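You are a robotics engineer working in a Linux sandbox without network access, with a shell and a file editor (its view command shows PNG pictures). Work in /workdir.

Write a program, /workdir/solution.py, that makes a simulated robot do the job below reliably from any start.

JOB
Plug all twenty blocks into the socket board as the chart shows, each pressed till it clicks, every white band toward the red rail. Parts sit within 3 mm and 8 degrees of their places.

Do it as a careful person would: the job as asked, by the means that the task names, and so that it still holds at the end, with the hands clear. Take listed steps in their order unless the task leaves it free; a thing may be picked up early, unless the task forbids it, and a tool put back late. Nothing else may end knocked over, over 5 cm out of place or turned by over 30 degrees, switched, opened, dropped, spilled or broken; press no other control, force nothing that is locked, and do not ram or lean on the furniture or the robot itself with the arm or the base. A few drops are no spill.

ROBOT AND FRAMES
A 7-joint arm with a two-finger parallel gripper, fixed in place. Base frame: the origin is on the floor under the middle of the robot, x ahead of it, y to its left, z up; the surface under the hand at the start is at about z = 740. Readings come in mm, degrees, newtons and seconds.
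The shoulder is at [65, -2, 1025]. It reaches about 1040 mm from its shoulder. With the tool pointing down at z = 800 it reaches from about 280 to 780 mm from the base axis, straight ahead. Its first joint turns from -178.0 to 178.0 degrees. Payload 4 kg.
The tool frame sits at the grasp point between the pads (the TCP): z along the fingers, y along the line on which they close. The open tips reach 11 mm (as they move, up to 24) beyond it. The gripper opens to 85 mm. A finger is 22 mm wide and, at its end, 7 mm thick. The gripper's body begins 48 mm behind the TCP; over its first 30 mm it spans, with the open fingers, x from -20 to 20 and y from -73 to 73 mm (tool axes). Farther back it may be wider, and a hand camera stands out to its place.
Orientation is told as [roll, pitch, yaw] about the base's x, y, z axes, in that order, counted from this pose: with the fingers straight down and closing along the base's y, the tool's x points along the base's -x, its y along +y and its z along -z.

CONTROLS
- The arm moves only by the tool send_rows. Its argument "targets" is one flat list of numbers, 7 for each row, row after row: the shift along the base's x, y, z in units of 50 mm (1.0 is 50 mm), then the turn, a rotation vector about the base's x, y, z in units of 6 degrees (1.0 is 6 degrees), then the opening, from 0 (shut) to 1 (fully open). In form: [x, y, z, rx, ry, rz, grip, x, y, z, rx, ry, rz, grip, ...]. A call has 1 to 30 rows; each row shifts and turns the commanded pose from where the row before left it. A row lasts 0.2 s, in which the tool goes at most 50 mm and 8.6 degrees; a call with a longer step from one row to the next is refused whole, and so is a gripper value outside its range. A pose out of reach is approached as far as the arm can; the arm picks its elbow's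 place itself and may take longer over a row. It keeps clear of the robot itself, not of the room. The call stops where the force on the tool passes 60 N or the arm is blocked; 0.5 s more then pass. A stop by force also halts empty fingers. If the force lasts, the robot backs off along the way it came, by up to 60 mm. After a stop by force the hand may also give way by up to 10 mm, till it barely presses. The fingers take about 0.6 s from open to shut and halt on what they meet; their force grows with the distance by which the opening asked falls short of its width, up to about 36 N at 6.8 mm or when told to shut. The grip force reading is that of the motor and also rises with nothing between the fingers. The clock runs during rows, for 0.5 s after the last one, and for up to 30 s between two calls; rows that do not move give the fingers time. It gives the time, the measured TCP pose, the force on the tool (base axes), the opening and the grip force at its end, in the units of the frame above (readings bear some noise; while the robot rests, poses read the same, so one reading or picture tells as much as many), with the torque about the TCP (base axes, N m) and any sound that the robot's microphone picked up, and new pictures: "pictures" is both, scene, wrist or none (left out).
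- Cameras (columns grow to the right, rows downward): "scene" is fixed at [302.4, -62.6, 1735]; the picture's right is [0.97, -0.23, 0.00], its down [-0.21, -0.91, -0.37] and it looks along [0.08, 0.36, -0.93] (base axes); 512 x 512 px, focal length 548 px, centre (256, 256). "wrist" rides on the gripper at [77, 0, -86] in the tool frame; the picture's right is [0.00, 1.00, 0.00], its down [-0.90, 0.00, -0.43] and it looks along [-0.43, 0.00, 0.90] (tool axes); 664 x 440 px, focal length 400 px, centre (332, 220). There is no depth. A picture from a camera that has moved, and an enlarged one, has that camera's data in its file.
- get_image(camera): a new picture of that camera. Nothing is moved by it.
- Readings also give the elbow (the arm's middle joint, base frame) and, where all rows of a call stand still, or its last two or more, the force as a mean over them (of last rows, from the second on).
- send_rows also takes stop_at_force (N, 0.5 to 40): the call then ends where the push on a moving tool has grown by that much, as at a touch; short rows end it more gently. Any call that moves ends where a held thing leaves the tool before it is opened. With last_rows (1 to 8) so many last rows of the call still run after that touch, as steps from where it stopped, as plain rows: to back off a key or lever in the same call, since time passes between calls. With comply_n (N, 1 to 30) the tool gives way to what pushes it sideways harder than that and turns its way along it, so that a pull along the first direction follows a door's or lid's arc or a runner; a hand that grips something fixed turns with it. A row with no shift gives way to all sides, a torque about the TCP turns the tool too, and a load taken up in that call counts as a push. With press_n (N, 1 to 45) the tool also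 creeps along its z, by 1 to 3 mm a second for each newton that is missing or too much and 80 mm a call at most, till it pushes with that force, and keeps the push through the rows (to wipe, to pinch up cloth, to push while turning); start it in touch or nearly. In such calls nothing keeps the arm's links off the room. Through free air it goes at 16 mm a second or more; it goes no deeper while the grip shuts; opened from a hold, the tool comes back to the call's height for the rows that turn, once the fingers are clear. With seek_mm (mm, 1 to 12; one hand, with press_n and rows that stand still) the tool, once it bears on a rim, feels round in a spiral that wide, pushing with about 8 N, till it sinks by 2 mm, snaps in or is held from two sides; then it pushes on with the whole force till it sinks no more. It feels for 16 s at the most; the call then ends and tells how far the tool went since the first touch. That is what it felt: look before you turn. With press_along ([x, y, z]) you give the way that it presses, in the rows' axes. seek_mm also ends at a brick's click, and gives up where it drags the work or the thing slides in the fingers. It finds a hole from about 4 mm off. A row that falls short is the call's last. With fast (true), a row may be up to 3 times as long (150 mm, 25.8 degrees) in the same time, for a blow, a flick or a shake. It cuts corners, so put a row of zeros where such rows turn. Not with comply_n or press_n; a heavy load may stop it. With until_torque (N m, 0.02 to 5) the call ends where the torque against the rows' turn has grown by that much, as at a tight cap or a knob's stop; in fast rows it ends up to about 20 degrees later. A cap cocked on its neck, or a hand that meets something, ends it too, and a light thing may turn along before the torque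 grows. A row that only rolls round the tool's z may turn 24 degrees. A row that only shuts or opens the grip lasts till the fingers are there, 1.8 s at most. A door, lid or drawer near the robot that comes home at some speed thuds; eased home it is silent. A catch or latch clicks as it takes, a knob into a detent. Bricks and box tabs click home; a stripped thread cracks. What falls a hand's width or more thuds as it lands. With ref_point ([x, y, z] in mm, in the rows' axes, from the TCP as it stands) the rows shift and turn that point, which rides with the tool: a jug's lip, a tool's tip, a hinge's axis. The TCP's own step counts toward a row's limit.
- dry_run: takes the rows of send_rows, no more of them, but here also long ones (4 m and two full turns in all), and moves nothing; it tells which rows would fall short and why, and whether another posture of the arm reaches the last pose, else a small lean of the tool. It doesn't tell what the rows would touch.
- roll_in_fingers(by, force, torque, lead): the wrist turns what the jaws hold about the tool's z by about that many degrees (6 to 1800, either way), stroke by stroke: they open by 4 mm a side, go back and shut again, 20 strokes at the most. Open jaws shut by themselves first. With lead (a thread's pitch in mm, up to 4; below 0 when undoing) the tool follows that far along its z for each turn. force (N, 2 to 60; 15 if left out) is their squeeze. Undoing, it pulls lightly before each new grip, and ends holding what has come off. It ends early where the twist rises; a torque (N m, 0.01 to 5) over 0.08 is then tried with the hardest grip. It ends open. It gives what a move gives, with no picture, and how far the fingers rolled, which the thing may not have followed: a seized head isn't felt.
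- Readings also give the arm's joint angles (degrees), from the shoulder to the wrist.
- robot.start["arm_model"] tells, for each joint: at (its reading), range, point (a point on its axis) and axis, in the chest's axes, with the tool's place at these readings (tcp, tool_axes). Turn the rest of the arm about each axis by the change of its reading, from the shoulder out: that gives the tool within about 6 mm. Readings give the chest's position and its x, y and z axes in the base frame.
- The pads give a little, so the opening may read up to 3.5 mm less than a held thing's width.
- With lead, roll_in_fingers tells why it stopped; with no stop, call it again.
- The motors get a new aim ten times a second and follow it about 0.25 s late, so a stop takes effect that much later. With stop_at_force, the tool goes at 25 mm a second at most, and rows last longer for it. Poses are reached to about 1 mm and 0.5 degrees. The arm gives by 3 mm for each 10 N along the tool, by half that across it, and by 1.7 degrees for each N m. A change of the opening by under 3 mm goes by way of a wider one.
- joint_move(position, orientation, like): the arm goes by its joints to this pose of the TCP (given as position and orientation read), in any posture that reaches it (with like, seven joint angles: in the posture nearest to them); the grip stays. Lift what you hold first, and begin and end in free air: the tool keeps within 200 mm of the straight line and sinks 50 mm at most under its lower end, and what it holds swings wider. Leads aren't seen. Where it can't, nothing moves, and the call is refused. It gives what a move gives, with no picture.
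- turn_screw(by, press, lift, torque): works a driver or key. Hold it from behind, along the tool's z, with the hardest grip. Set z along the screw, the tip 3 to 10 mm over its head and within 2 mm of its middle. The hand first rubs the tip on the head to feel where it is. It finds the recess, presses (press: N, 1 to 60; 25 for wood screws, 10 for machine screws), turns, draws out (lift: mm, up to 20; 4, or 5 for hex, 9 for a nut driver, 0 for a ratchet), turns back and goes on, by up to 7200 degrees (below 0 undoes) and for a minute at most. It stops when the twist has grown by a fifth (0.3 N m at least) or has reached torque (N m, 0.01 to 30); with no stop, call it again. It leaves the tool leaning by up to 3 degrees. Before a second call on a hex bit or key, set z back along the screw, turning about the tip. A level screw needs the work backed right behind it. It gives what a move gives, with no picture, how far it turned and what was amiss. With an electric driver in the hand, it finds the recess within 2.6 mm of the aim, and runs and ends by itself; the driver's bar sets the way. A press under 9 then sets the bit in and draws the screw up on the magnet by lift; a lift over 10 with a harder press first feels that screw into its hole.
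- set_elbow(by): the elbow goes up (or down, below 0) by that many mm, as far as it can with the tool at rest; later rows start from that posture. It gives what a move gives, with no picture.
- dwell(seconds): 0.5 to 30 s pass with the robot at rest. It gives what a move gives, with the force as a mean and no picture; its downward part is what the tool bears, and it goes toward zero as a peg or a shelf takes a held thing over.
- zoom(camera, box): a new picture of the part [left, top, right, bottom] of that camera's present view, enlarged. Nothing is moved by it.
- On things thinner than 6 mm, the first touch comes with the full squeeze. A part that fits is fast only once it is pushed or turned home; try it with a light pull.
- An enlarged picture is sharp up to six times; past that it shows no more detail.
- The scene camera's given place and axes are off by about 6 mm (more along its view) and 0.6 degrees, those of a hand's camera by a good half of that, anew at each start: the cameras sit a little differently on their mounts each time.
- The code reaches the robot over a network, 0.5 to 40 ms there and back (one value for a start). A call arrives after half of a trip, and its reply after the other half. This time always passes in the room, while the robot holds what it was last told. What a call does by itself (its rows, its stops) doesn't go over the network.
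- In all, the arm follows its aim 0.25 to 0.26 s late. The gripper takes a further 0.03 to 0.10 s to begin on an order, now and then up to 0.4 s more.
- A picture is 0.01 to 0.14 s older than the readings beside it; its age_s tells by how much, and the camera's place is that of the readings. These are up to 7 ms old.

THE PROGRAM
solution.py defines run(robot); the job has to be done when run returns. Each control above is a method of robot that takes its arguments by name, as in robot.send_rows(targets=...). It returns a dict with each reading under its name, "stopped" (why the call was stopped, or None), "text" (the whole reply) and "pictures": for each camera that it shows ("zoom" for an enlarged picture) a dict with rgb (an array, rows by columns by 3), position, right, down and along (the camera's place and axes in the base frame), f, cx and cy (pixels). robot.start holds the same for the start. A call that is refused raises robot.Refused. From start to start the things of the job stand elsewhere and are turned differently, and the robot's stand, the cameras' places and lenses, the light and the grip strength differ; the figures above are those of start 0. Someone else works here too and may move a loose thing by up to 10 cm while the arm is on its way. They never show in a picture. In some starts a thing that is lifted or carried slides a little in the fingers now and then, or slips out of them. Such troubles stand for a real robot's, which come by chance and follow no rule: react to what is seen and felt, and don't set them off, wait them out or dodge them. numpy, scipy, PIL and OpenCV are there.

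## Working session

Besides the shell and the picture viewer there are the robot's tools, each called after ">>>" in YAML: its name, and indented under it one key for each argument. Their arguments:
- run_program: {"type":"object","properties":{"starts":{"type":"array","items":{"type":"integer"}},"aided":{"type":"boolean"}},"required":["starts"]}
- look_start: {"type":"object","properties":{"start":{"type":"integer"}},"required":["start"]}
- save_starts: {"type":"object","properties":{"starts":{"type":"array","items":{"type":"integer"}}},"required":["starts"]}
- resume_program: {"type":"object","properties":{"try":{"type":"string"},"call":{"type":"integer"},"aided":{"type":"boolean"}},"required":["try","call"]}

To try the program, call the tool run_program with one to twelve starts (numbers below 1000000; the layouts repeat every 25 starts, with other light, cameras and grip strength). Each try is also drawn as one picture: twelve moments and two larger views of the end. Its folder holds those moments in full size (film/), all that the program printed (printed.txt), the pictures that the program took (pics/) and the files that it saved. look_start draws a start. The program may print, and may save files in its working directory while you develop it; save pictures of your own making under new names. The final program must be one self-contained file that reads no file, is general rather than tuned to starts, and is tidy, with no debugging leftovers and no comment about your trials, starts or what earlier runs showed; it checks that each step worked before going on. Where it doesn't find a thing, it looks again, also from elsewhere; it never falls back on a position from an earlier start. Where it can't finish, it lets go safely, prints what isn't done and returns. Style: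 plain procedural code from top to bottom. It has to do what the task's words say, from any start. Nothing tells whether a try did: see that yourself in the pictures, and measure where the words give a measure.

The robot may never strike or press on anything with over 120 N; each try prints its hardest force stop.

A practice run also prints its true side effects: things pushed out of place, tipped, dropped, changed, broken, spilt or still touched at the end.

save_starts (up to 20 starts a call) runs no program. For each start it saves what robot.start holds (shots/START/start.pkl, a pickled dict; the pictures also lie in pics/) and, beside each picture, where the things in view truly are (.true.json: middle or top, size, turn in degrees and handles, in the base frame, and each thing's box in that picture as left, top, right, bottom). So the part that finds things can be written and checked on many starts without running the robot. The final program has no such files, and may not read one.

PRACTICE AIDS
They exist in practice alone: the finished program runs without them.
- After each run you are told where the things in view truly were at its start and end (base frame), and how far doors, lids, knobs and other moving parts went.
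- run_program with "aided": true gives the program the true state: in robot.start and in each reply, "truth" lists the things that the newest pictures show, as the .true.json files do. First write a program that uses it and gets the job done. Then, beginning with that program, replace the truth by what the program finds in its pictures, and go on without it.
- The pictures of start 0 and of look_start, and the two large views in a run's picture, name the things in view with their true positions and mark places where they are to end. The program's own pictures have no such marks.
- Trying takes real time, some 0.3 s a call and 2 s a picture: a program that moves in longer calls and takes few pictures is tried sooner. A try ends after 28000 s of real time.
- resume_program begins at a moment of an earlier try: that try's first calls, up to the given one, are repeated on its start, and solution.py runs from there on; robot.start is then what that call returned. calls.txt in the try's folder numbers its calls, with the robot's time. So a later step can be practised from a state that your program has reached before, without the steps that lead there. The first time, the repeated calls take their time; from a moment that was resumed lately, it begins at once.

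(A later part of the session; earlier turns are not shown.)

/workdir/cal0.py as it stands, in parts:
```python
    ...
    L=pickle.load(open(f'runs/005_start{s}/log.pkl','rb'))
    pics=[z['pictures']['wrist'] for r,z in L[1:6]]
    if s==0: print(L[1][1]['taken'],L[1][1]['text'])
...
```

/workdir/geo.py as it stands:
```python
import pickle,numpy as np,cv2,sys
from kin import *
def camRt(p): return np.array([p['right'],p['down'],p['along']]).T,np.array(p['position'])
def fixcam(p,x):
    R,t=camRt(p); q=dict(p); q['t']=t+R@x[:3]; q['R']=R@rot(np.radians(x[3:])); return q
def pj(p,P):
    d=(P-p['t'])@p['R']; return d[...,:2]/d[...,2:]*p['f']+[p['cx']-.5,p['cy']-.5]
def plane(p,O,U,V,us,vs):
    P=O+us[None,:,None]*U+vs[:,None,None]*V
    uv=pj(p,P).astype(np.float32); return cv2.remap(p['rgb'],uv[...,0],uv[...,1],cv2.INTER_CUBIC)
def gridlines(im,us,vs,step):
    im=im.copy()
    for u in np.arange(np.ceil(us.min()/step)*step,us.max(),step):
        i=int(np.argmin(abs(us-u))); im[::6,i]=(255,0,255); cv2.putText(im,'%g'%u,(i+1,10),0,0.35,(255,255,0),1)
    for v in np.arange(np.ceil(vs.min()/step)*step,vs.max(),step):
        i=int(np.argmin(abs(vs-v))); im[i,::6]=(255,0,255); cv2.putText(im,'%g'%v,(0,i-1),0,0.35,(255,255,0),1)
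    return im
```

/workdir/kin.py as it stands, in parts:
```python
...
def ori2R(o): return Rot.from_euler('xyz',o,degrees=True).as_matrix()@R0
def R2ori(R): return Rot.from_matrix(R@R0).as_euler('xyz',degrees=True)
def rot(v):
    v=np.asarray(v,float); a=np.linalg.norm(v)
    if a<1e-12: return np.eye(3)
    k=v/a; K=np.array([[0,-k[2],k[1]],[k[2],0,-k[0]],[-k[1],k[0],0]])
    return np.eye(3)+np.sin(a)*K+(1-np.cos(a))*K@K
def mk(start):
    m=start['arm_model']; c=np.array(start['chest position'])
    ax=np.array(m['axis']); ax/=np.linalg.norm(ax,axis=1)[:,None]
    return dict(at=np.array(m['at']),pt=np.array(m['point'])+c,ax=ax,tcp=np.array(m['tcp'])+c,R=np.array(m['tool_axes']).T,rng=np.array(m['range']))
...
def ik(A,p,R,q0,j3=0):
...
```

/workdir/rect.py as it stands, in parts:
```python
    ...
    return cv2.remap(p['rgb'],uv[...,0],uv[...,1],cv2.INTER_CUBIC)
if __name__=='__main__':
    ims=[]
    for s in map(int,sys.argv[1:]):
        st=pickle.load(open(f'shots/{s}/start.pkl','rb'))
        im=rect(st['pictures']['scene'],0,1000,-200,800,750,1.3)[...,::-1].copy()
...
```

View /workdir/v/a.png

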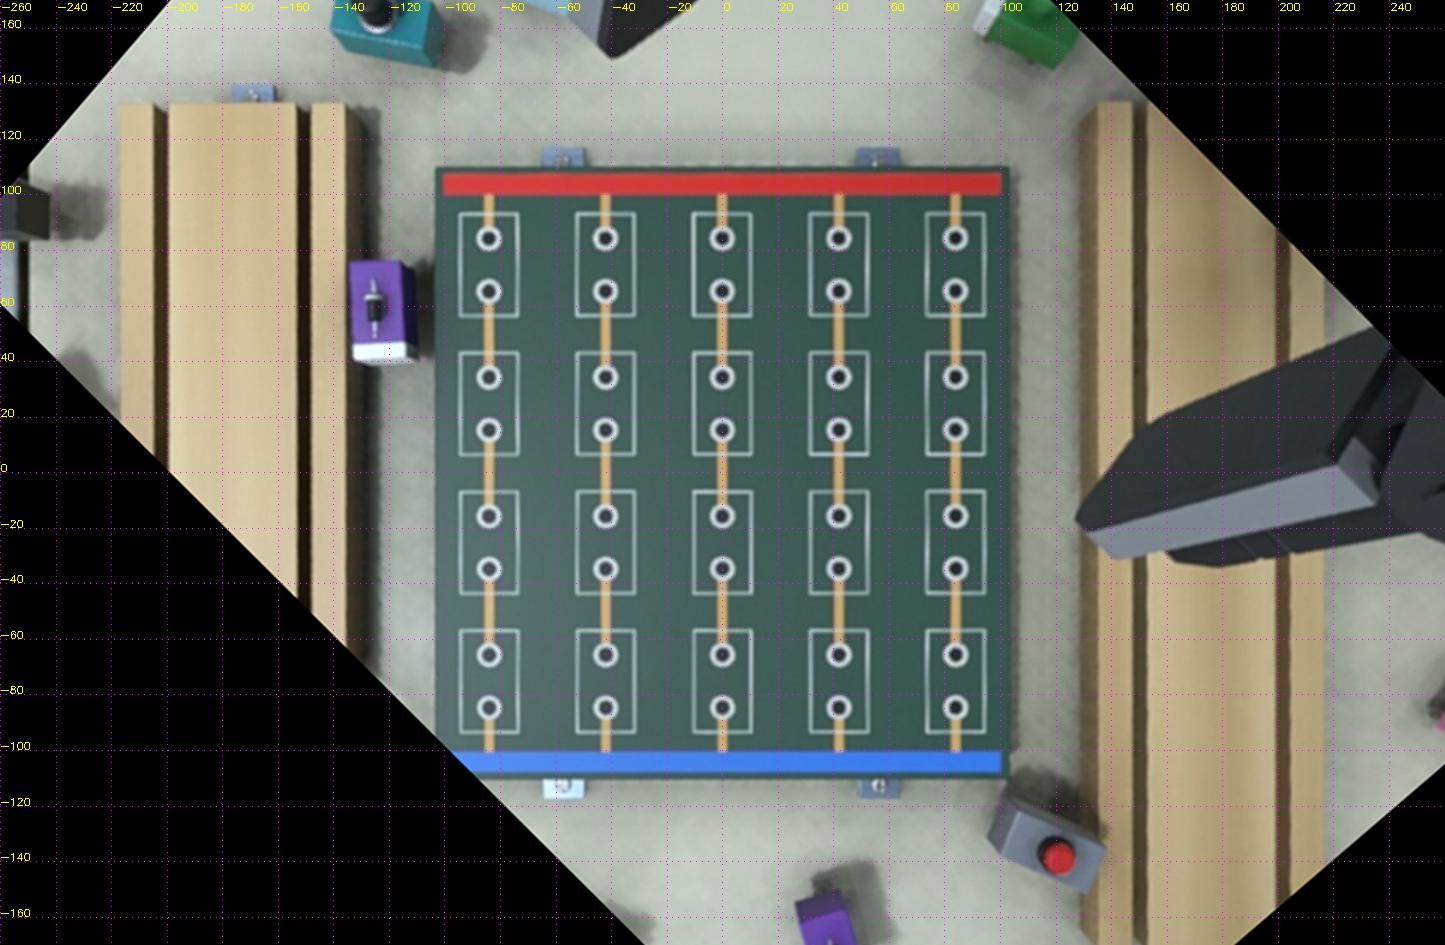

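```bash
cd /workdir; cat > bf.py <<'E'
from geo import *
import json,time
def find_board(p):
    res=4.; xs=np.arange(0,900,res); ys=np.arange(-500,900,res)
    q=dict(p); q['rgb']=cv2.GaussianBlur(p['rgb'],(0,0),0.7)
    im=plane(q,np.array([0,0,760.]),np.array([1.,0,0]),np.array([0,1.,0]),xs,ys).astype(np.float32)+8
    l=np.log(im); r,g,b=l[...,0],l[...,1],l[...,2]
    red=np.clip((r-np.maximum(g,b)-0.25)/0.4,0,1); blue=np.clip((b-np.maximum(r+.2,g)-0.1)/0.25,0,1)
    green=np.clip((g-r-0.05)/0.15,0,1)*np.clip((0.9-(g-r))/0.2,0,1)*np.clip((g-b+0.1)/0.1,0,1)
    k=np.arange(-42,43)*res; X,Y=np.meshgrid(k,k); best=(-9,)
    for a in np.radians(np.arange(-180,180,3)):
        u=X*np.cos(a)+Y*np.sin(a); v=-X*np.sin(a)+Y*np.cos(a)
        sc=0
        for m,t in ((red,(abs(u)<100)&(abs(v-104)<5)),(blue,(abs(u)<100)&(abs(v+104)<5)),(green,(abs(u)<100)&(abs(v)<96))):
            sc=sc+np.sqrt(np.maximum(cv2.filter2D(m,-1,(t/t.sum()).astype(np.float32)),0))
        i,j=np.unravel_index(sc.argmax(),sc.shape)
        if sc[i,j]>best[0]: best=(sc[i,j],xs[j],ys[i],a)
    return best
if __name__=='__main__':
    B={}; ims=[]; pts=[]
    for s in range(40):
        st=pickle.load(open(f'shots/{s}/start.pkl','rb')); p=fixcam(st['pictures']['scene'],np.zeros(6))
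        t0=time.time(); b=find_board(p); B[s]=b
        print(s,'%.2f'%b[0],b[1:3],round(np.degrees(b[3])),'r %.0f az %.0f'%(np.hypot(b[1],b[2]),np.degrees(np.arctan2(b[2],b[1]))),'%.1fs'%(time.time()-t0))
        Rb=rot([0,0,b[3]]); O=np.array([b[1],b[2],750])
        if s<25:
            im=plane(p,O,Rb[:,0],Rb[:,1],np.arange(-450,550,2.6),np.arange(450,-330,-2.6)); cv2.putText(im,str(s),(5,20),0,.7,(255,0,0),2); ims.append(im)
        for t in json.load(open(f'shots/{s}/pics/000_scene.true.json'))['things']: pts.append((np.array(t['centre'])-O)@Rb)
    pickle.dump(B,open('boards.pkl','wb'))
    pts=np.array(pts); print(pts.min(0),pts.max(0))
    cv2.imwrite('v/a.png',np.vstack([np.hstack(ims[i:i+4]) for i in range(0,20,4)])[...,::-1])
    im=cv2.resize(np.median(np.array(ims),0).astype(np.uint8),None,fx=2.6,fy=2.6)
    for q in pts: cv2.circle(im,(int(q[0]+450),int(450-q[1])),3,(255,0,255),-1)
    cv2.imwrite('v/b.png',gridlines(im,np.arange(im.shape[1])-450.,450.-np.arange(im.shape[0]),100)[...,::-1])
E
OMP_NUM_THREADS=1 python3 bf.py | sed 's/np.float64//g'
```

```text
0 2.87 ((396.0), (336.0)) -45 r 519 az 40 6.1s
1 2.76 ((460.0), (344.0)) -45 r 574 az 37 6.0s
2 2.91 ((472.0), (396.0)) -45 r 616 az 40 6.0s
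3 2.67 ((428.0), (368.0)) -45 r 564 az 41 6.0s
4 2.91 ((520.0), (292.0)) -45 r 596 az 29 6.1s
5 2.82 ((452.0), (268.0)) -45 r 525 az 31 6.1s
6 2.79 ((460.0), (332.0)) -45 r 567 az 36 6.3s
7 2.86 ((432.0), (300.0)) -45 r 526 az 35 6.1s
8 2.81 ((496.0), (356.0)) -45 r 611 az 36 6.2s
9 2.95 ((500.0), (376.0)) -45 r 626 az 37 5.9s
10 2.84 ((464.0), (328.0)) -45 r 568 az 35 5.9s
11 1.47 ((376.0), (348.0)) -45 r 512 az 43 6.3s
12 2.73 ((508.0), (292.0)) -45 r 586 az 30 6.9s
13 2.89 ((536.0), (340.0)) -45 r 635 az 32 7.2s
14 2.86 ((468.0), (328.0)) -45 r 571 az 35 6.9s
15 2.91 ((464.0), (264.0)) -45 r 534 az 30 7.3s
16 2.86 ((480.0), (400.0)) -45 r 625 az 40 7.4s
17 2.91 ((404.0), (396.0)) -45 r 566 az 44 9.3s
18 2.83 ((440.0), (384.0)) -45 r 584 az 41 6.8s
19 2.87 ((516.0), (324.0)) -45 r 609 az 32 6.4s
20 2.08 ((504.0), (300.0)) -45 r 587 az 31 6.7s
21 2.83 ((364.0), (372.0)) -45 r 520 az 46 6.3s
22 2.65 ((468.0), (368.0)) -90 r 595 az 38 5.9s
23 2.91 ((508.0), (452.0)) -45 r 680 az 42 5.9s
24 2.76 ((396.0), (320.0)) -45 r 509 az 39 6.0s
25 2.89 ((388.0), (336.0)) -45 r 513 az 41 5.8s
26 2.87 ((468.0), (332.0)) -45 r 574 az 35 5.7s
27 2.88 ((476.0), (400.0)) -45 r 622 az 40 5.8s
28 2.79 ((432.0), (364.0)) -45 r 565 az 40 5.7s
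29 2.73 ((500.0), (304.0)) -45 r 585 az 31 5.6s
30 2.81 ((480.0), (260.0)) -45 r 546 az 28 5.7s
31 2.92 ((472.0), (336.0)) -45 r 579 az 35 5.8s
32 2.76 ((424.0), (288.0)) -45 r 513 az 34 5.8s
33 2.84 ((516.0), (360.0)) -45 r 629 az 35 5.7s
34 2.85 ((504.0), (372.0)) -45 r 626 az 36 5.8s
35 2.83 ((464.0), (332.0)) -45 r 571 az 36 5.8s
36 2.77 ((456.0), (240.0)) -45 r 515 az 28 5.8s
37 2.50 ((480.0), (288.0)) -45 r 560 az 31 5.7s
38 2.85 ((524.0), (332.0)) -45 r 620 az 32 5.8s
39 2.87 ((460.0), (332.0)) -45 r 567 az 36 5.8s
[-307.59144982 -231.           -1.        ] [427.09249584 287.79245994  15.        ]
```

View /workdir/v/a.png

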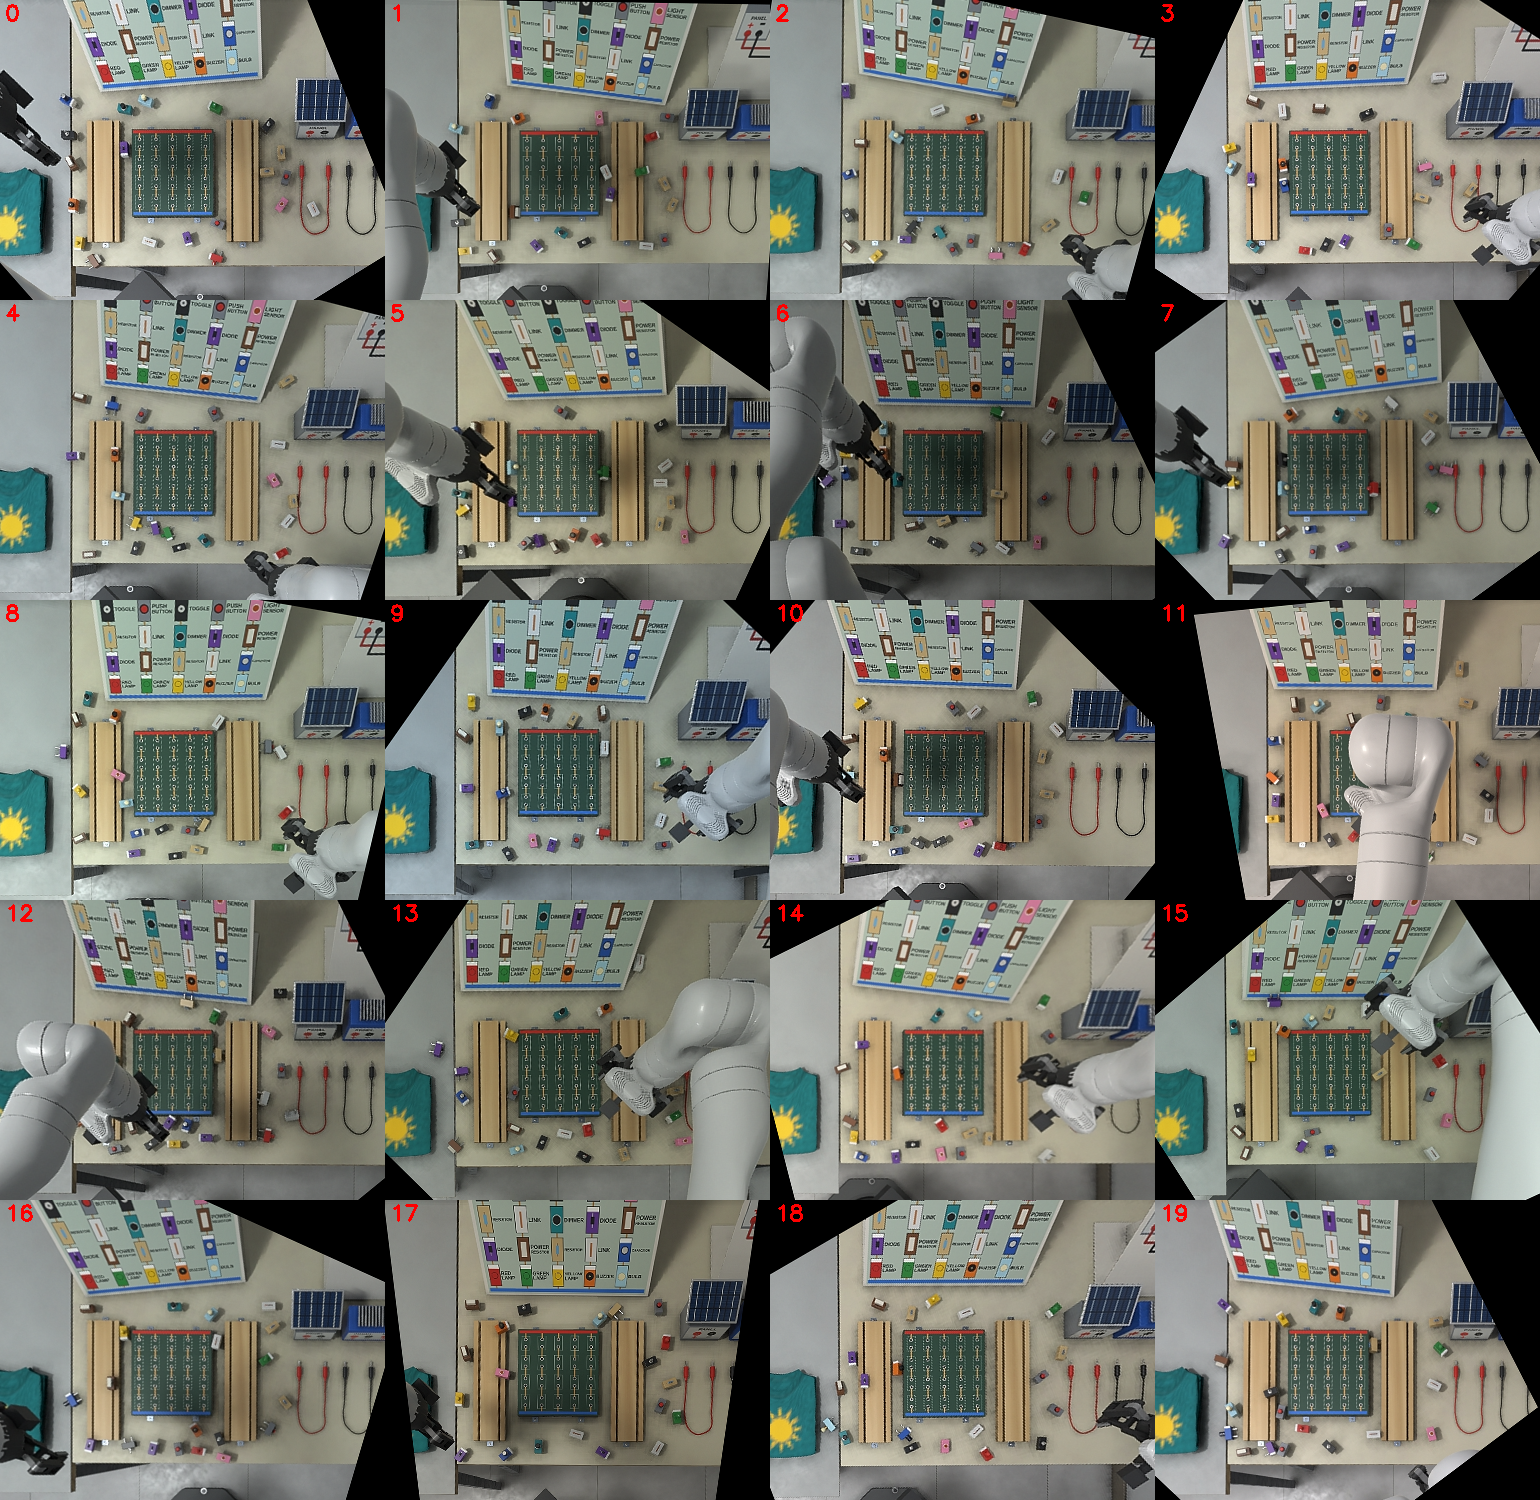

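View /workdir/v/b.png

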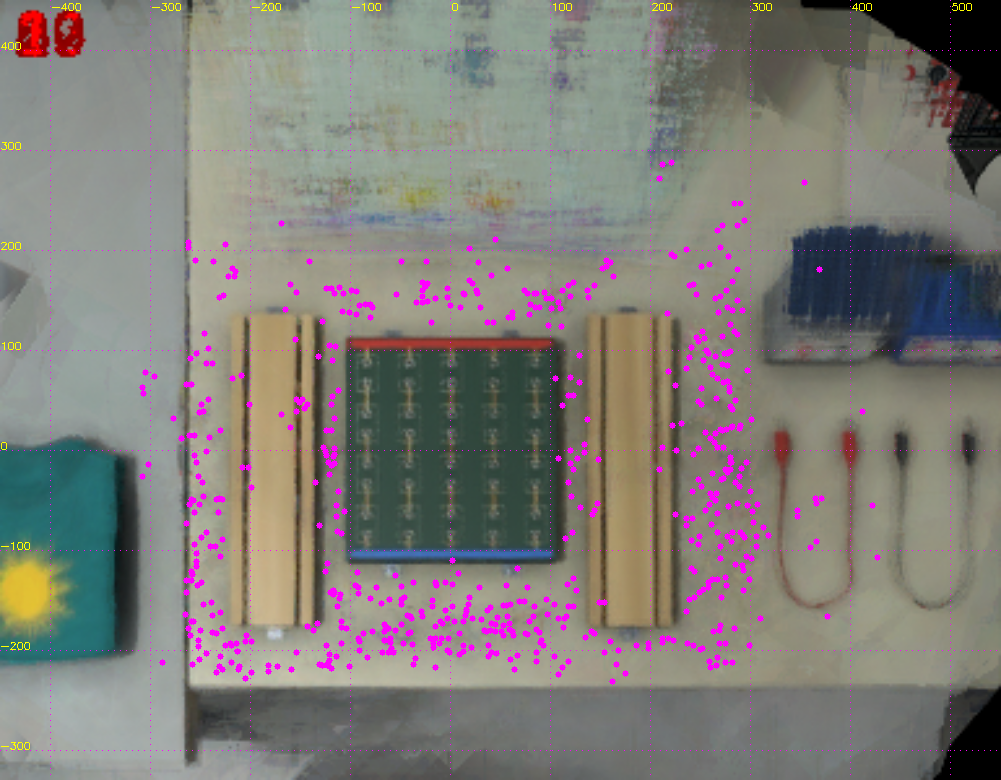

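```bash
cd /workdir; cat > solution.py <<'E'
import sys; sys.path.insert(0,'/workdir')
import numpy as np, pickle, time, os
from kin import *
def run(robot):
    F=open('log.txt','w')
    def P(*a): print(*a,file=F,flush=True)
    A=mk(robot.start); log={}
    S={'r':robot.start}
    def jm(p,R):
        az=np.degrees(np.arctan2(p[1],p[0]-60))
        q=ik(A,p,R,[az,35,0,90,0,55,(180-az+R2ori(R)[2]+180)%360-180]); q[6]=(q[6]+180)%360-180
        S['r']=robot.joint_move(position=list(p),orientation=list(R2ori(R)),like=list(np.clip(q,-174,174)))
    def rows(t,**k):
        S['r']=robot.send_rows(targets=[float(x) for x in t],**k); return S['r']
    def tool(r):
        p=r['pictures']['wrist']; Rc=np.array([p['right'],p['down'],p['along']]).T
        Rn=rot([0,0,np.pi/2])@rot([np.radians(-25.5),0,0]); R=Rc@Rn.T
        return np.array(p['position'])-R@[77,0,-86.2],R
    def move(p,R,g,fine=False,**k):
        r=S['r']; p0,R1=(tool(r) if fine else (np.array(r['position']),ori2R(r['orientation'])))
        d=p-p0; rv=Rot.from_matrix(R@R1.T).as_rotvec(degrees=True)
        n=int(max(1,np.ceil(np.linalg.norm(d)/45),np.ceil(np.linalg.norm(rv)/8)))
        return rows((list(d/n/50)+list(rv/n/6)+[g/85])*n,**k)
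    R=ori2R([0,0,-45]); p=np.array([400,330,880.]); jm(p,R)
    r=rows([0,0,0,0,0,0,1],pictures='wrist')
    for d in [[0.3,0,0]]*5+[[-0.3,0,0]]*3+[[0,0.5,0]]*3+[[0,0,-30],[0,0,0],[0,0,30],[40,0,0],[-40,0,0]]:
        p0=tool(r)[0]; pr=np.array(r['position'])
        r=rows(list(np.array(d)/50)+[0,0,0,1],pictures='wrist'); P(d,(tool(r)[0]-p0).round(2),(r['position']-pr).round(1))
        log.setdefault('steps',[]).append(r)
    P(r['joint angles'],r['t'])
    r=rows([0,0,0,0,0,-3.9,1]*6); P('roll',r['joint angles'],r['t'],r['orientation'])
    r=rows([0,0,0,0,0,3.9,1]*6); P('roll',r['joint angles'],r['t'],r['orientation'])
    r=rows([0,0,0,0,0,-1.3,1]*18); P('slow roll',r['joint angles'],r['t'],r['orientation'])
    r=rows([0.1,0,0,0,0,1.3,1]*18); P('slow roll',r['joint angles'],r['t'],r['orientation'])
    # hand shape
    for k,(Rk,g) in enumerate([(np.array([[0,0,1],[0,1,0],[-1,0,0.]]),85),(None,40),(None,22),(np.array([[0,0,1],[1,0,0],[0,1,0.]]),22)]):
        if k==0: jm(np.array([600,100,1150.]),ori2R([0,0,-90])); move(np.array([600,100,1200.]),ori2R([0,0,-90]),85); move(np.array([620,100,1200.]),rot([0,-np.pi/2,0])@ori2R([0,0,-90]),85)
        if k==3: rows([3.75,]*0+[0,0,0,3.75,0,0,g/85]*4)
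        r=rows([0,0,0,0,0,0,g/85]*3,pictures='both'); c=r['pictures']['scene']
        d=tool(r)[0]+tool(r)[1]@[0,0,-110]-c['position']; u=c['cx']+c['f']*(d@c['right'])/(d@c['along']); v=c['cy']+c['f']*(d@c['down'])/(d@c['along'])
        u=float(np.clip(u,170,340)); v=float(np.clip(v,170,340))
        z=robot.zoom(camera='scene',box=[u-170,v-170,u+170,v+170]); log.setdefault('hand',[]).append((r,z,tool(r)))
        P(r['position'],r['orientation'],r['stopped'])
    jm(np.array([400,250,1000.]),ori2R([0,0,-65]))
    # insertion tests
    Rb=rot([0,0,np.radians(-45)]); O=np.array([396,332,760.])
    for name,c,yaw,cell,off in [('link',(230,247),-65,(-84,75),(0,0)),('diode',(303,184),-119,(-42,75),(1,0)),('link2',(582,12),-109,(0,75),(0,1.5)),('green',(588,369),-71,(42,75),(2,0)),('buzz',(158,450),-141,(84,75),(2,2))]:
        R=ori2R([0,0,yaw]); p=np.array([c[0],c[1],780.5])
        jm(p+[0,0,70],R); move(p+[0,0,35],R,36,pictures='wrist'); move(p,R,36,fine=True,pictures='wrist')
        r=rows([0,0,0,0,0,0,0],pictures='wrist'); P(name,'grip',r['grip_width'],r['gripper_force'],r['wrist_force'],tool(r)[0].round(1))
        r=move(p+[0,0,70],R,0,pictures='wrist'); log.setdefault('held',[]).append((r,robot.zoom(camera='wrist',box=[222,210,442,380])))
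        R=ori2R([0,0,-135]); p=O+Rb@[cell[0]+off[0],cell[1]+off[1],40.5+5]
        jm(p+[0,0,30],R); move(p,R,0,pictures='wrist')
        for i in range(2): r=move(p,R,0,fine=True,pictures='wrist'); P(' err',((tool(r)[0]-p)@Rb).round(2),Rot.from_matrix(tool(r)[1]@R.T).as_rotvec(degrees=True).round(2))
        for i in range(20):
            r=rows([0,0,-1.5/50,0,0,0,0]); P('  z',((r['position']-p)@Rb).round(1),r['wrist_force'],r['wrist_torque'],r['grip_width'],r['stopped'],[l for l in r['text'].split('\n') if 'ound' in l or 'click' in l])
            if r['wrist_force'][2]>35 or r['stopped']: break
        P(r['text'])
        log.setdefault('ins',[]).append(robot.zoom(camera='wrist',box=[222,210,442,380]))
        rows([0,0,0.1,0,0,0,0]); rows([0,0,0,0,0,0,26/85]); rows([0,0,.7,0,0,0,26/85]*2)
    pickle.dump(log,open('log.pkl','wb'))
E
```

```text
(no output)
```

>>> run_program:
  starts: [0]

```text
start 0: the program ran to its end; ended at 209 s after 205 calls; force stops 0; side effects: none; picture: runs/006_start0/film.png
truly, at the start (base frame, mm): toggle block middle [650.0, 241.0, 763.0], turned -86.0 degrees; resistor block middle [625.0, 169.0, 758.0], turned -42.0 degrees; diode block middle [351.0, 457.0, 758.0], turned 138.0 degrees; red lamp block middle [322.0, 103.0, 749.0], turned 24.0 degrees; push button block middle [384.0, 158.0, 759.0], turned -158.0 degrees; link block middle [582.0, 12.0, 757.0], turned -19.0 degrees; power resistor block middle [90.0, 319.0, 749.0], turned 131.0 degrees; green lamp block middle [588.0, 369.0, 761.0], turned 19.0 degrees; toggle block middle [277.0, 584.0, 763.0], turned 44.0 degrees; dimmer block middle [425.0, 529.0, 762.0], turned 34.0 degrees; resistor block middle [565.0, 161.0, 758.0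], turned 52.0 degrees; yellow lamp block middle [101.0, 371.0, 761.0], turned 127.0 degrees; push button block middle [589.0, 117.0, 759.0], turned -62.0 degrees; diode block middle [303.0, 184.0, 758.0], turned 151.0 degrees; link block middle [230.0, 247.0, 757.0], turned -155.0 degrees; buzzer block middle [158.0, 450.0, 760.0], turned 129.0 degrees
truly, at the end (base frame, mm): toggle block middle [650.0, 241.0, 763.0], turned -86.0 degrees; resistor block middle [625.0, 169.0, 758.0], turned -42.0 degrees; red lamp block middle [322.0, 103.0, 749.0], turned 24.0 degrees; push button block middle [384.0, 158.0, 759.0], turned -158.0 degrees; link block middle [449.0, 385.0, 763.0], turned -45.0 degrees; power resistor block middle [90.0, 319.0, 749.0], turned 131.0 degrees; green lamp block middle [478.0, 356.0, 766.0], turned -45.0 degrees; resistor block middle [565.0, 161.0, 758.0], turned 52.0 degrees; yellow lamp block middle [101.0, 371.0, 761.0], turned 127.0 degrees; push button block middle [589.0, 117.0, 759.0], turned -62.0 degrees; diode block middle [419.0, 415.0, 763.0], turned 135.0 degrees; link block middle [390.0, 445.0, 763.0], turned 135.0 degrees; buzzer block middle [507.0, 340.0, 769.0], turned -61.0 degrees; light sensor block middle [532.0, 77.0, 757.0], turned 100.0 degrees; circuit chart middle [635.0, 553.0, 873.0], turned -41.0 degrees; red lead plug middle [637.0, 105.0, 746.0], turned -45.0 degrees
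```

```bash
cd /workdir; D=$(ls -d runs/*_start0 | tail -1); grep -v -E "^(chest|elbow|joint|orientation|gripper_force|wrist_|t:|position|grip_w)" $D/log.txt | cut -c1-150
```

```text
[0.3, 0, 0] [-0.1  0.   0. ] [0.  0.1 0. ]
[0.3, 0, 0] [ 1.  -0.3  0.2] [ 0.9 -0.6  0.3]
[0.3, 0, 0] [-0.08  0.1  -0.1 ] [-0.1  0.1 -0.1]
[0.3, 0, 0] [ 0.08  0.2  -0.9 ] [ 0.1  0.2 -1. ]
[0.3, 0, 0] [-0.01  0.    0.  ] [-0.1  0.   0. ]
[-0.3, 0, 0] [0.01 0.   0.1 ] [0. 0. 0.]
[-0.3, 0, 0] [ 0.  -0.  -0.1] [0. 0. 0.]
[-0.3, 0, 0] [0. 0. 0.] [0. 0. 0.]
[0, 0.5, 0] [-1.16 -0.08  1.  ] [-1.1  0.2  1.3]
[0, 0.5, 0] [ 0.24  1.15 -0.  ] [0.1 1.  0. ]
[0, 0.5, 0] [ 0.11  0.01 -0.1 ] [ 0.1  0.  -0.1]
[0, 0, -30] [  2.02  -0.62 -28.97] [  2.3  -0.6 -29.2]
[0, 0, 0] [-0.39  0.03 -0.11] [-0.4 -0.1 -0.2]
[0, 0, 30] [-0.15  1.45 28.99] [-0.1  1.3 29.2]
[40, 0, 0] [39.69 -0.66 -1.61] [39.5 -0.4 -2. ]
[-40, 0, 0] [-41.06  -1.39   1.25] [-41.1  -1.6   1.5]
[45.1, 32.1, 1.8, 95.4, -1.3, 52.4, 92.2] 14.6
roll [84.4, 50.6, 73.0, 96.5, -50.6, 72.8, -5.9] 17.2 [0.1, 0.0, 174.4]
roll [24.8, 36.4, -30.4, 94.0, 21.3, 55.6, 72.7] 19.4 [-0.1, 0.0, -44.8]
slow roll [48.3, 32.3, 6.3, 95.3, -4.3, 52.4, -45.8] 23.5 [-0.2, 0.1, 174.5]
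slow roll [21.0, 43.9, -30.1, 79.1, 23.0, 62.9, 80.4] 27.6 [0.1, 0.0, -45.0]
[620.7, 100.4, 1199.0] [90.0, -0.3, -90.0] None
[620.6, 100.5, 1199.3] [90.0, -0.2, -90.0] None
[620.6, 100.5, 1199.3] [90.0, -0.2, -90.0] None
[620.9, 100.0, 1198.9] [-150.5, 89.8, 29.4] None
link grip 18.0 35.7 [0.7, 0.8, -0.2] [229.5 247.6 779.3]
 err [0.75 0.56 0.63] [ 0.08  0.1  -0.14]
 err [-0.42  0.34  0.24] [ 0.06  0.1  -0.13]
  z [-0.   0.2 -2. ] [0.5, -0.5, -0.2] [0.02, -0.02, -0.01] 18.0 None []
  z [-0.6  1.2 -3. ] [-0.6, -0.3, 1.0] [-0.04, 0.0, -0.01] 18.0 None []
  z [-0.9  0.4 -4.9] [-0.1, -0.3, 0.2] [-0.02, 0.0, 0.02] 18.0 None []
  z [-0.8  0.9 -7. ] [-0.3, -0.1, -0.8] [-0.02, 0.03, -0.03] 18.0 None []
  z [-0.7  1.4 -7.8] [0.2, 0.5, -0.5] [0.0, 0.02, 0.0] 18.0 None []
  z [-0.5  1.4 -8.9] [0.2, -0.4, 1.0] [-0.01, -0.02, -0.02] 18.0 None []
  z [ -0.3   1.1 -11.9] [0.9, -1.2, -0.7] [-0.02, 0.0, 0.0] 18.0 None []
  z [ -0.3   1.7 -12.3] [0.0, -2.2, 0.8] [-0.08, 0.0, 0.0] 18.0 None []
  z [ -0.1   1.2 -13.4] [1.4, -1.6, 1.3] [-0.02, -0.06, 0.05] 18.0 None []
  z [ -0.5   0.9 -14.2] [1.8, -1.8, 1.1] [-0.01, -0.06, 0.0] 18.0 None []
  z [ -0.4   0.9 -16.4] [1.5, -1.0, 0.9] [-0.07, -0.1, -0.01] 18.0 None []
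  z [ -0.1   0.9 -18.4] [0.4, 0.0, 0.7] [0.0, -0.05, 0.01] 18.0 None []
  z [ -0.1   0.7 -19.4] [0.9, 0.3, -0.3] [-0.02, -0.02, 0.0] 18.0 None []
  z [ -0.    0.9 -21.4] [-1.0, 0.5, 0.6] [-0.01, 0.0, -0.01] 18.0 None []
  z [ -0.    0.9 -21.4] [-0.1, -1.2, 1.7] [-0.01, -0.02, -0.01] 18.0 None []
  z [ -0.    0.9 -21.4] [-1.3, -0.6, 6.9] [-0.04, 0.01, 0.01] 18.0 None []
  z [ -0.    0.9 -21.4] [-1.3, -2.1, 8.1] [-0.1, 0.05, 0.01] 18.0 None []
  z [ -0.    0.9 -21.4] [-2.0, -2.6, 9.9] [-0.08, -0.01, 0.01] 18.0 None []
  z [ -0.    0.9 -21.4] [-4.1, -4.9, 13.8] [-0.07, 0.06, -0.02] 18.0 None []
  z [ -0.    0.9 -21.4] [-3.3, -6.0, 13.8] [-0.14, 0.05, 0.0] 18.0 None []
diode grip 18.0 35.8 [-0.4, 0.3, -0.7] [303.7 185.6 779.4]
 err [-0.73  0.29 -1.28] [-0.01  0.02 -0.  ]
 err [0.42 0.35 0.13] [ 0.01  0.04 -0.  ]
  z [ 0.1  1.  -1.2] [-0.3, -0.6, 0.0] [0.0, 0.01, 0.01] 18.0 None []
  z [-0.1  1.2 -2.3] [-0.2, 0.4, 0.1] [-0.01, 0.01, 0.01] 18.0 None []
  z [-0.1  1.2 -4.6] [0.3, 0.2, 0.7] [0.03, 0.01, 0.02] 18.0 None []
  z [-0.1  1.  -5.5] [-0.3, 0.3, -0.4] [-0.05, 0.0, -0.01] 18.0 None []
  z [-0.9  0.7 -7.1] [-0.3, 0.3, 0.0] [-0.03, 0.0, 0.02] 18.0 None []
  z [-1.3  1.1 -8.8] [1.2, -0.8, 1.4] [0.04, -0.01, 0.02] 18.0 None []
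  z [-1.4  1.4 -9.3] [0.9, 1.3, 2.5] [0.07, 0.0, -0.02] 18.0 None []
  z [ -1.2   1.6 -10.7] [0.7, 2.5, -0.1] [0.09, 0.0, 0.0] 18.0 None []
  z [ -1.4   1.2 -13.2] [1.2, 3.0, 0.7] [0.07, 0.0, -0.02] 18.0 None []
  z [ -1.2   1.4 -13.7] [1.1, 1.7, 1.6] [0.11, -0.02, -0.01] 18.0 None []
  z [ -1.1   1.3 -15.4] [0.8, 3.2, 0.6] [0.04, -0.01, 0.02] 18.0 None []
  z [ -1.1   1.2 -17.4] [0.9, 3.1, 1.9] [0.11, -0.01, 0.0] 18.0 None []
  z [ -0.9   1.6 -19.5] [0.0, 3.2, 0.4] [0.13, 0.0, 0.03] 18.0 None []
  z [ -1.1   1.4 -20.6] [0.9, 3.9, 0.8] [0.09, -0.02, 0.0] 18.0 None []
  z [ -1.1   1.6 -21.3] [1.0, 3.0, 3.3] [0.04, -0.04, -0.02] 18.0 None []
  z [ -1.1   1.6 -21.3] [-0.4, 2.0, 6.1] [-0.01, 0.0, 0.0] 18.0 None []
  z [ -1.    1.7 -21.3] [-2.1, 0.6, 7.7] [-0.02, 0.01, -0.04] 18.0 None []
  z [ -1.1   1.7 -21.3] [-0.8, 0.2, 9.8] [-0.09, 0.04, 0.01] 18.0 None []
  z [ -1.1   1.7 -21.3] [-2.0, -0.4, 12.4] [-0.05, 0.14, -0.01] 18.0 None []
  z [ -1.1   1.7 -21.3] [-3.6, -2.3, 15.9] [-0.1, 0.08, -0.01] 18.0 None []
link2 grip 18.1 35.7 [-0.2, -0.1, -0.1] [581.6  11.9 778.8]
 err [-0.13 -0.82 -1.21] [ 0.01 -0.    0.28]
 err [ 0.28  0.35 -0.33] [-0.03  0.05 -0.26]
  z [ 0.1  1.4 -1.1] [-0.6, -0.2, -0.7] [-0.01, -0.01, -0.01] 18.1 None []
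  z [ 0.2  1.1 -2.4] [0.2, -0.2, -0.7] [0.0, 0.0, -0.02] 18.1 None []
  z [ 0.1  1.4 -3.5] [-0.4, 0.0, -0.7] [0.01, 0.01, 0.02] 18.1 None []
  z [ 0.2  1.5 -5.1] [-0.1, -0.2, -0.3] [-0.01, 0.02, -0.01] 18.1 None []
  z [ 0.1  1.6 -6.1] [0.7, 0.9, -0.5] [-0.04, -0.03, -0.01] 18.1 None []
  z [ 0.   1.7 -7.6] [0.3, -0.6, 1.1] [-0.03, 0.01, -0.01] 18.1 None []
  z [ 0.1  1.5 -7.8] [-1.0, -0.8, 2.2] [0.01, 0.04, -0.04] 18.1 None []
  z [  0.1   0.4 -10.5] [-1.4, -1.4, 0.1] [-0.06, 0.07, 0.03] 18.1 None []
  z [  0.    0.4 -11.8] [-1.7, -1.8, 1.4] [-0.07, 0.04, -0.03] 18.1 None []
  z [ -0.3   0.4 -13.2] [-1.4, -2.6, 1.2] [-0.09, 0.08, 0.0] 18.1 None []
  z [ -0.1   0.4 -14.5] [-2.4, -1.8, 1.2] [-0.04, 0.08, 0.0] 18.1 None []
  z [  0.2   0.2 -16.8] [-3.1, -1.3, 0.6] [-0.01, 0.04, 0.02] 18.1 None []
  z [  0.1   0.5 -17.7] [-3.5, -2.0, 0.8] [-0.08, 0.08, 0.03] 18.1 None []
  z [  0.    0.3 -19.6] [-2.7, -2.5, 1.9] [-0.05, 0.13, -0.01] 18.1 None []
  z [  0.2   0.4 -20.7] [-2.7, -3.0, 1.1] [-0.04, 0.07, 0.0] 18.1 None []
  z [  0.1   0.6 -21.2] [-4.4, -3.4, 3.2] [-0.07, 0.08, 0.02] 18.1 None []
  z [  0.1   0.6 -21.2] [-3.9, -3.6, 6.9] [-0.07, 0.07, -0.03] 18.1 None []
  z [  0.1   0.6 -21.2] [-6.3, -6.4, 10.2] [-0.11, 0.06, -0.01] 18.1 None []
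  z [  0.1   0.6 -21.2] [-5.5, -5.3, 11.7] [-0.1, 0.09, -0.02] 18.1 None []
  z [  0.1   0.6 -21.2] [-6.1, -6.1, 14.8] [-0.13, 0.12, 0.04] 18.1 None []
green grip 17.8 36.2 [0.2, 0.1, 1.2] [588.1 369.2 782.5]
 err [ 0.14 -0.4  -0.53] [-0.    0.06  0.  ]
 err [ 0.07 -0.52 -0.79] [-0.03  0.08  0.  ]
  z [-0.1  0.3 -1.9] [0.1, 0.8, 0.2] [0.01, 0.01, -0.01] 17.8 None []
  z [-0.4  0.4 -3.7] [-0.2, 0.6, 1.2] [0.03, 0.01, 0.04] 17.8 None []
  z [-0.4  0.1 -3.9] [-0.4, 2.6, 2.0] [0.07, -0.01, -0.01] 17.8 None []
  z [-0.4 -0.  -4.2] [-1.0, 1.4, 3.8] [0.08, 0.07, 0.01] 17.8 None []
  z [-0.4  0.1 -4.3] [-1.9, 2.6, 6.2] [0.03, 0.08, 0.03] 17.8 None []
  z [-1.3  0.8 -5.7] [-1.4, 3.2, 5.2] [0.2, 0.09, -0.01] 17.8 None []
  z [-1.6  0.7 -9.8] [-0.3, 2.8, 1.0] [0.11, 0.02, -0.01] 17.8 None []
  z [ -1.6   0.6 -10.3] [-0.3, 3.3, 1.8] [0.15, 0.02, 0.0] 17.8 None []
  z [ -1.5   0.9 -12.2] [0.1, 4.4, 2.0] [0.1, 0.03, -0.01] 17.8 None []
  z [ -1.7   0.9 -14.1] [-0.3, 3.7, 1.0] [0.09, 0.07, -0.02] 17.8 None []
  z [ -1.6   1.  -16.4] [-0.8, 3.4, 1.2] [0.11, 0.0, 0.01] 17.8 None []
  z [ -1.5   0.9 -17.5] [0.0, 3.4, 1.2] [0.11, 0.01, -0.01] 17.8 None []
  z [ -1.8   0.7 -18.1] [-1.2, 3.2, 4.2] [0.03, 0.02, 0.04] 17.8 None []
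  z [ -1.8   0.7 -18.1] [-1.2, 2.5, 4.7] [0.1, 0.04, 0.0] 17.8 None []
  z [ -1.8   0.7 -18.1] [-2.3, 2.6, 7.9] [0.0, 0.07, 0.02] 17.8 None []
  z [ -1.7   0.8 -18.1] [-3.1, 2.2, 10.6] [0.01, 0.06, 0.01] 17.8 None []
  z [ -1.7   0.8 -18.2] [-2.6, 1.8, 12.3] [-0.03, 0.1, -0.04] 17.8 None []
  z [ -1.8   0.9 -18.2] [-4.7, -0.2, 15.9] [-0.01, 0.12, -0.01] 17.8 None []
  z [ -1.8   1.  -18.2] [-4.4, -0.3, 17.0] [-0.03, 0.15, -0.01] 17.8 None []
  z [ -1.8   1.2 -18.2] [-5.7, -1.4, 19.6] [-0.08, 0.16, -0.02] 17.8 None []
buzz grip 18.1 35.8 [-0.2, -0.3, 0.1] [156.2 448.7 779.7]
 err [-0.15 -0.67 -0.22] [0.33 0.1  0.18]
 err [ 0.03 -0.37 -0.16] [-0.17  0.18  0.15]
  z [-0.3  0.4 -1.5] [0.0, -0.8, 0.0] [0.01, 0.01, 0.0] 18.1 None []
  z [ 0.1 -0.6 -3.1] [0.4, 0.0, -0.4] [-0.01, 0.0, -0.02] 18.1 None []
  z [ 0.1  0.  -5. ] [-0.7, -0.2, -0.1] [0.02, 0.03, -0.02] 18.1 None []
  z [ 0.1  0.2 -6.5] [0.3, 0.0, -0.3] [0.01, -0.02, 0.0] 18.1 None []
  z [ 0.2  0.6 -6.8] [0.2, 0.7, 1.8] [0.02, 0.01, 0.01] 18.1 None []
  z [ 0.1  0.6 -6.9] [-0.7, -1.2, 4.4] [0.01, -0.01, -0.04] 18.1 None []
  z [ 0.2  0.7 -6.9] [-1.2, -0.4, 7.3] [-0.03, 0.02, -0.01] 18.1 None []
  z [ 0.2  0.9 -6.9] [-2.2, -1.7, 9.1] [-0.04, 0.04, -0.01] 18.1 None []
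  z [ 0.1  1.1 -6.9] [-3.5, -1.4, 12.9] [-0.05, 0.05, 0.02] 18.1 None []
  z [ 0.2  1.3 -6.9] [-3.6, -2.9, 14.0] [-0.04, 0.1, 0.01] 18.1 None []
  z [ 0.3  1.5 -7. ] [-2.9, -3.0, 17.0] [-0.09, 0.12, 0.04] 18.1 None []
  z [ 0.4  1.8 -6.9] [-4.6, -2.7, 19.0] [-0.03, 0.13, -0.03] 18.1 None []
  z [ 0.4  1.9 -6.9] [-3.4, -3.3, 21.7] [-0.13, 0.12, 0.02] 18.1 None []
  z [ 0.4  2.2 -7. ] [-5.2, -3.2, 23.3] [-0.11, 0.18, -0.01] 18.1 None []
  z [ 0.5  2.4 -7. ] [-4.7, -3.6, 24.7] [-0.14, 0.15, -0.02] 18.1 None []
  z [ 0.5  2.6 -6.9] [-5.9, -3.8, 28.2] [-0.18, 0.19, 0.01] 18.1 None []
  z [ 0.6  2.8 -7. ] [-5.5, -3.6, 28.9] [-0.13, 0.21, -0.01] 18.1 None []
  z [ 0.8  3.5 -7.1] [-6.6, -5.4, 33.1] [-0.17, 0.22, -0.02] 18.1 None []
  z [ 0.8  3.8 -7.2] [-6.3, -6.0, 34.3] [-0.2, 0.19, 0.0] 18.1 None []
  z [ 0.7  4.3 -7.4] [-6.8, -6.2, 37.4] [-0.18, 0.17, -0.01] 18.1 None []
```

```bash
cd /workdir; awk '{print $1,$2,$4}' runs/006_start0/calls.txt | grep -n -E "zoom|joint" | tr '\n' ';'; grep -v -E "^( |chest|elbow|joint|orientation|gripper_force|wrist_|t:|position|grip_w|\[|roll|slow)" runs/006_start0/log.txt; cat > solution.py <<'E'
def run(robot):
    skip=('chest','elbow','joint','orient','gripper_f','wrist_t')
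    def show(r): print(' | '.join(l for l in r['text'].split('\n') if not l.startswith(skip)))
    for i in range(7): show(robot.send_rows(targets=[0,0,-2.5/50,0,0,0,0]))
    for i in range(8): show(robot.send_rows(targets=[0,0,4.5/50,0,0,0,0]))
E
python3 - <<'E'
import sys; sys.path.insert(0,'/workdir')
from geo import *
L=pickle.load(open('/workdir/runs/006_start0/log.pkl','rb'))
print({k for r in L['steps'] for k in r})
ims=[]
for (r,z,(p,R)),ax in zip(L['hand'],[1,1,1,0]):
    c=fixcam(z['pictures']['zoom'],np.zeros(6)); us=np.arange(40,-260,-0.45); vs=np.arange(-120,120,0.45)
    if ax==0: vs=np.arange(-90,150,0.45)
    print(R.round(2).tolist(),c['t'])
    ims.append(gridlines(plane(c,p,R[:,2],R[:,ax],us,vs),us,vs,20))
cv2.imwrite('/workdir/v/a.png',np.vstack([np.hstack(ims[:2]),np.hstack(ims[2:])])[...,::-1])
ims=[z['pictures']['zoom']['rgb'] for r,z in L['held'][:4]]+[z['pictures']['zoom']['rgb'] for z in L['ins'][3:5]]
cv2.imwrite('/workdir/v/b.png',cv2.resize(np.vstack([np.hstack(ims[:3]),np.hstack(ims[3:])])[...,::-1],None,fx=.7,fy=.7,interpolation=cv2.INTER_AREA))
E
```

```text
1:1 2.2 joint_move;23:23 30.6 joint_move;27:27 37.5 zoom;29:29 39.1 zoom;31:31 40.5 zoom;34:34 43.6 zoom;35:35 55.1 joint_move;36:36 57.6 joint_move;41:41 61.7 zoom;42:42 65.8 joint_move;66:66 82.7 zoom;70:70 88.6 joint_move;75:75 92.5 zoom;76:76 95.3 joint_move;100:100 111.9 zoom;104:104 119.7 joint_move;109:109 123.6 zoom;110:110 127.8 joint_move;134:134 144.4 zoom;138:138 152.0 joint_move;143:143 156.0 zoom;144:144 160.2 joint_move;168:168 176.8 zoom;172:172 182.7 joint_move;177:177 186.4 zoom;178:178 189.5 joint_move;202:202 206.1 zoom;link grip 18.0 35.7 [0.7, 0.8, -0.2] [229.5 247.6 779.3]
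diode grip 18.0 35.8 [-0.4, 0.3, -0.7] [303.7 185.6 779.4]
link2 grip 18.1 35.7 [-0.2, -0.1, -0.1] [581.6  11.9 778.8]
green grip 17.8 36.2 [0.2, 0.1, 1.2] [588.1 369.2 782.5]
buzz grip 18.1 35.8 [-0.2, -0.3, 0.1] [156.2 448.7 779.7]
{'chest position', 'wrist_force', 'position', 'gripper_force', 'orientation', 'mean force', 'stopped', 'elbow', 'text', 't', 'pictures', 'grip_width', 'chest axes', 'wrist_torque', "joints allow a turn about the tool's z of", 'joint angles'}
[[-0.0, 0.0, 1.0], [1.0, 0.0, 0.0], [-0.0, 1.0, -0.0]] [ 302.4  -62.6 1735. ]
[[-0.0, -0.0, 1.0], [1.0, 0.0, 0.0], [-0.0, 1.0, 0.0]] [ 302.4  -62.6 1735. ]
[[-0.0, -0.0, 1.0], [1.0, 0.0, 0.0], [-0.0, 1.0, 0.0]] [ 302.4  -62.6 1735. ]
[[-0.0, -0.0, 1.0], [-0.0, -1.0, -0.0], [1.0, -0.0, 0.0]] [ 302.4  -62.6 1735. ]
```

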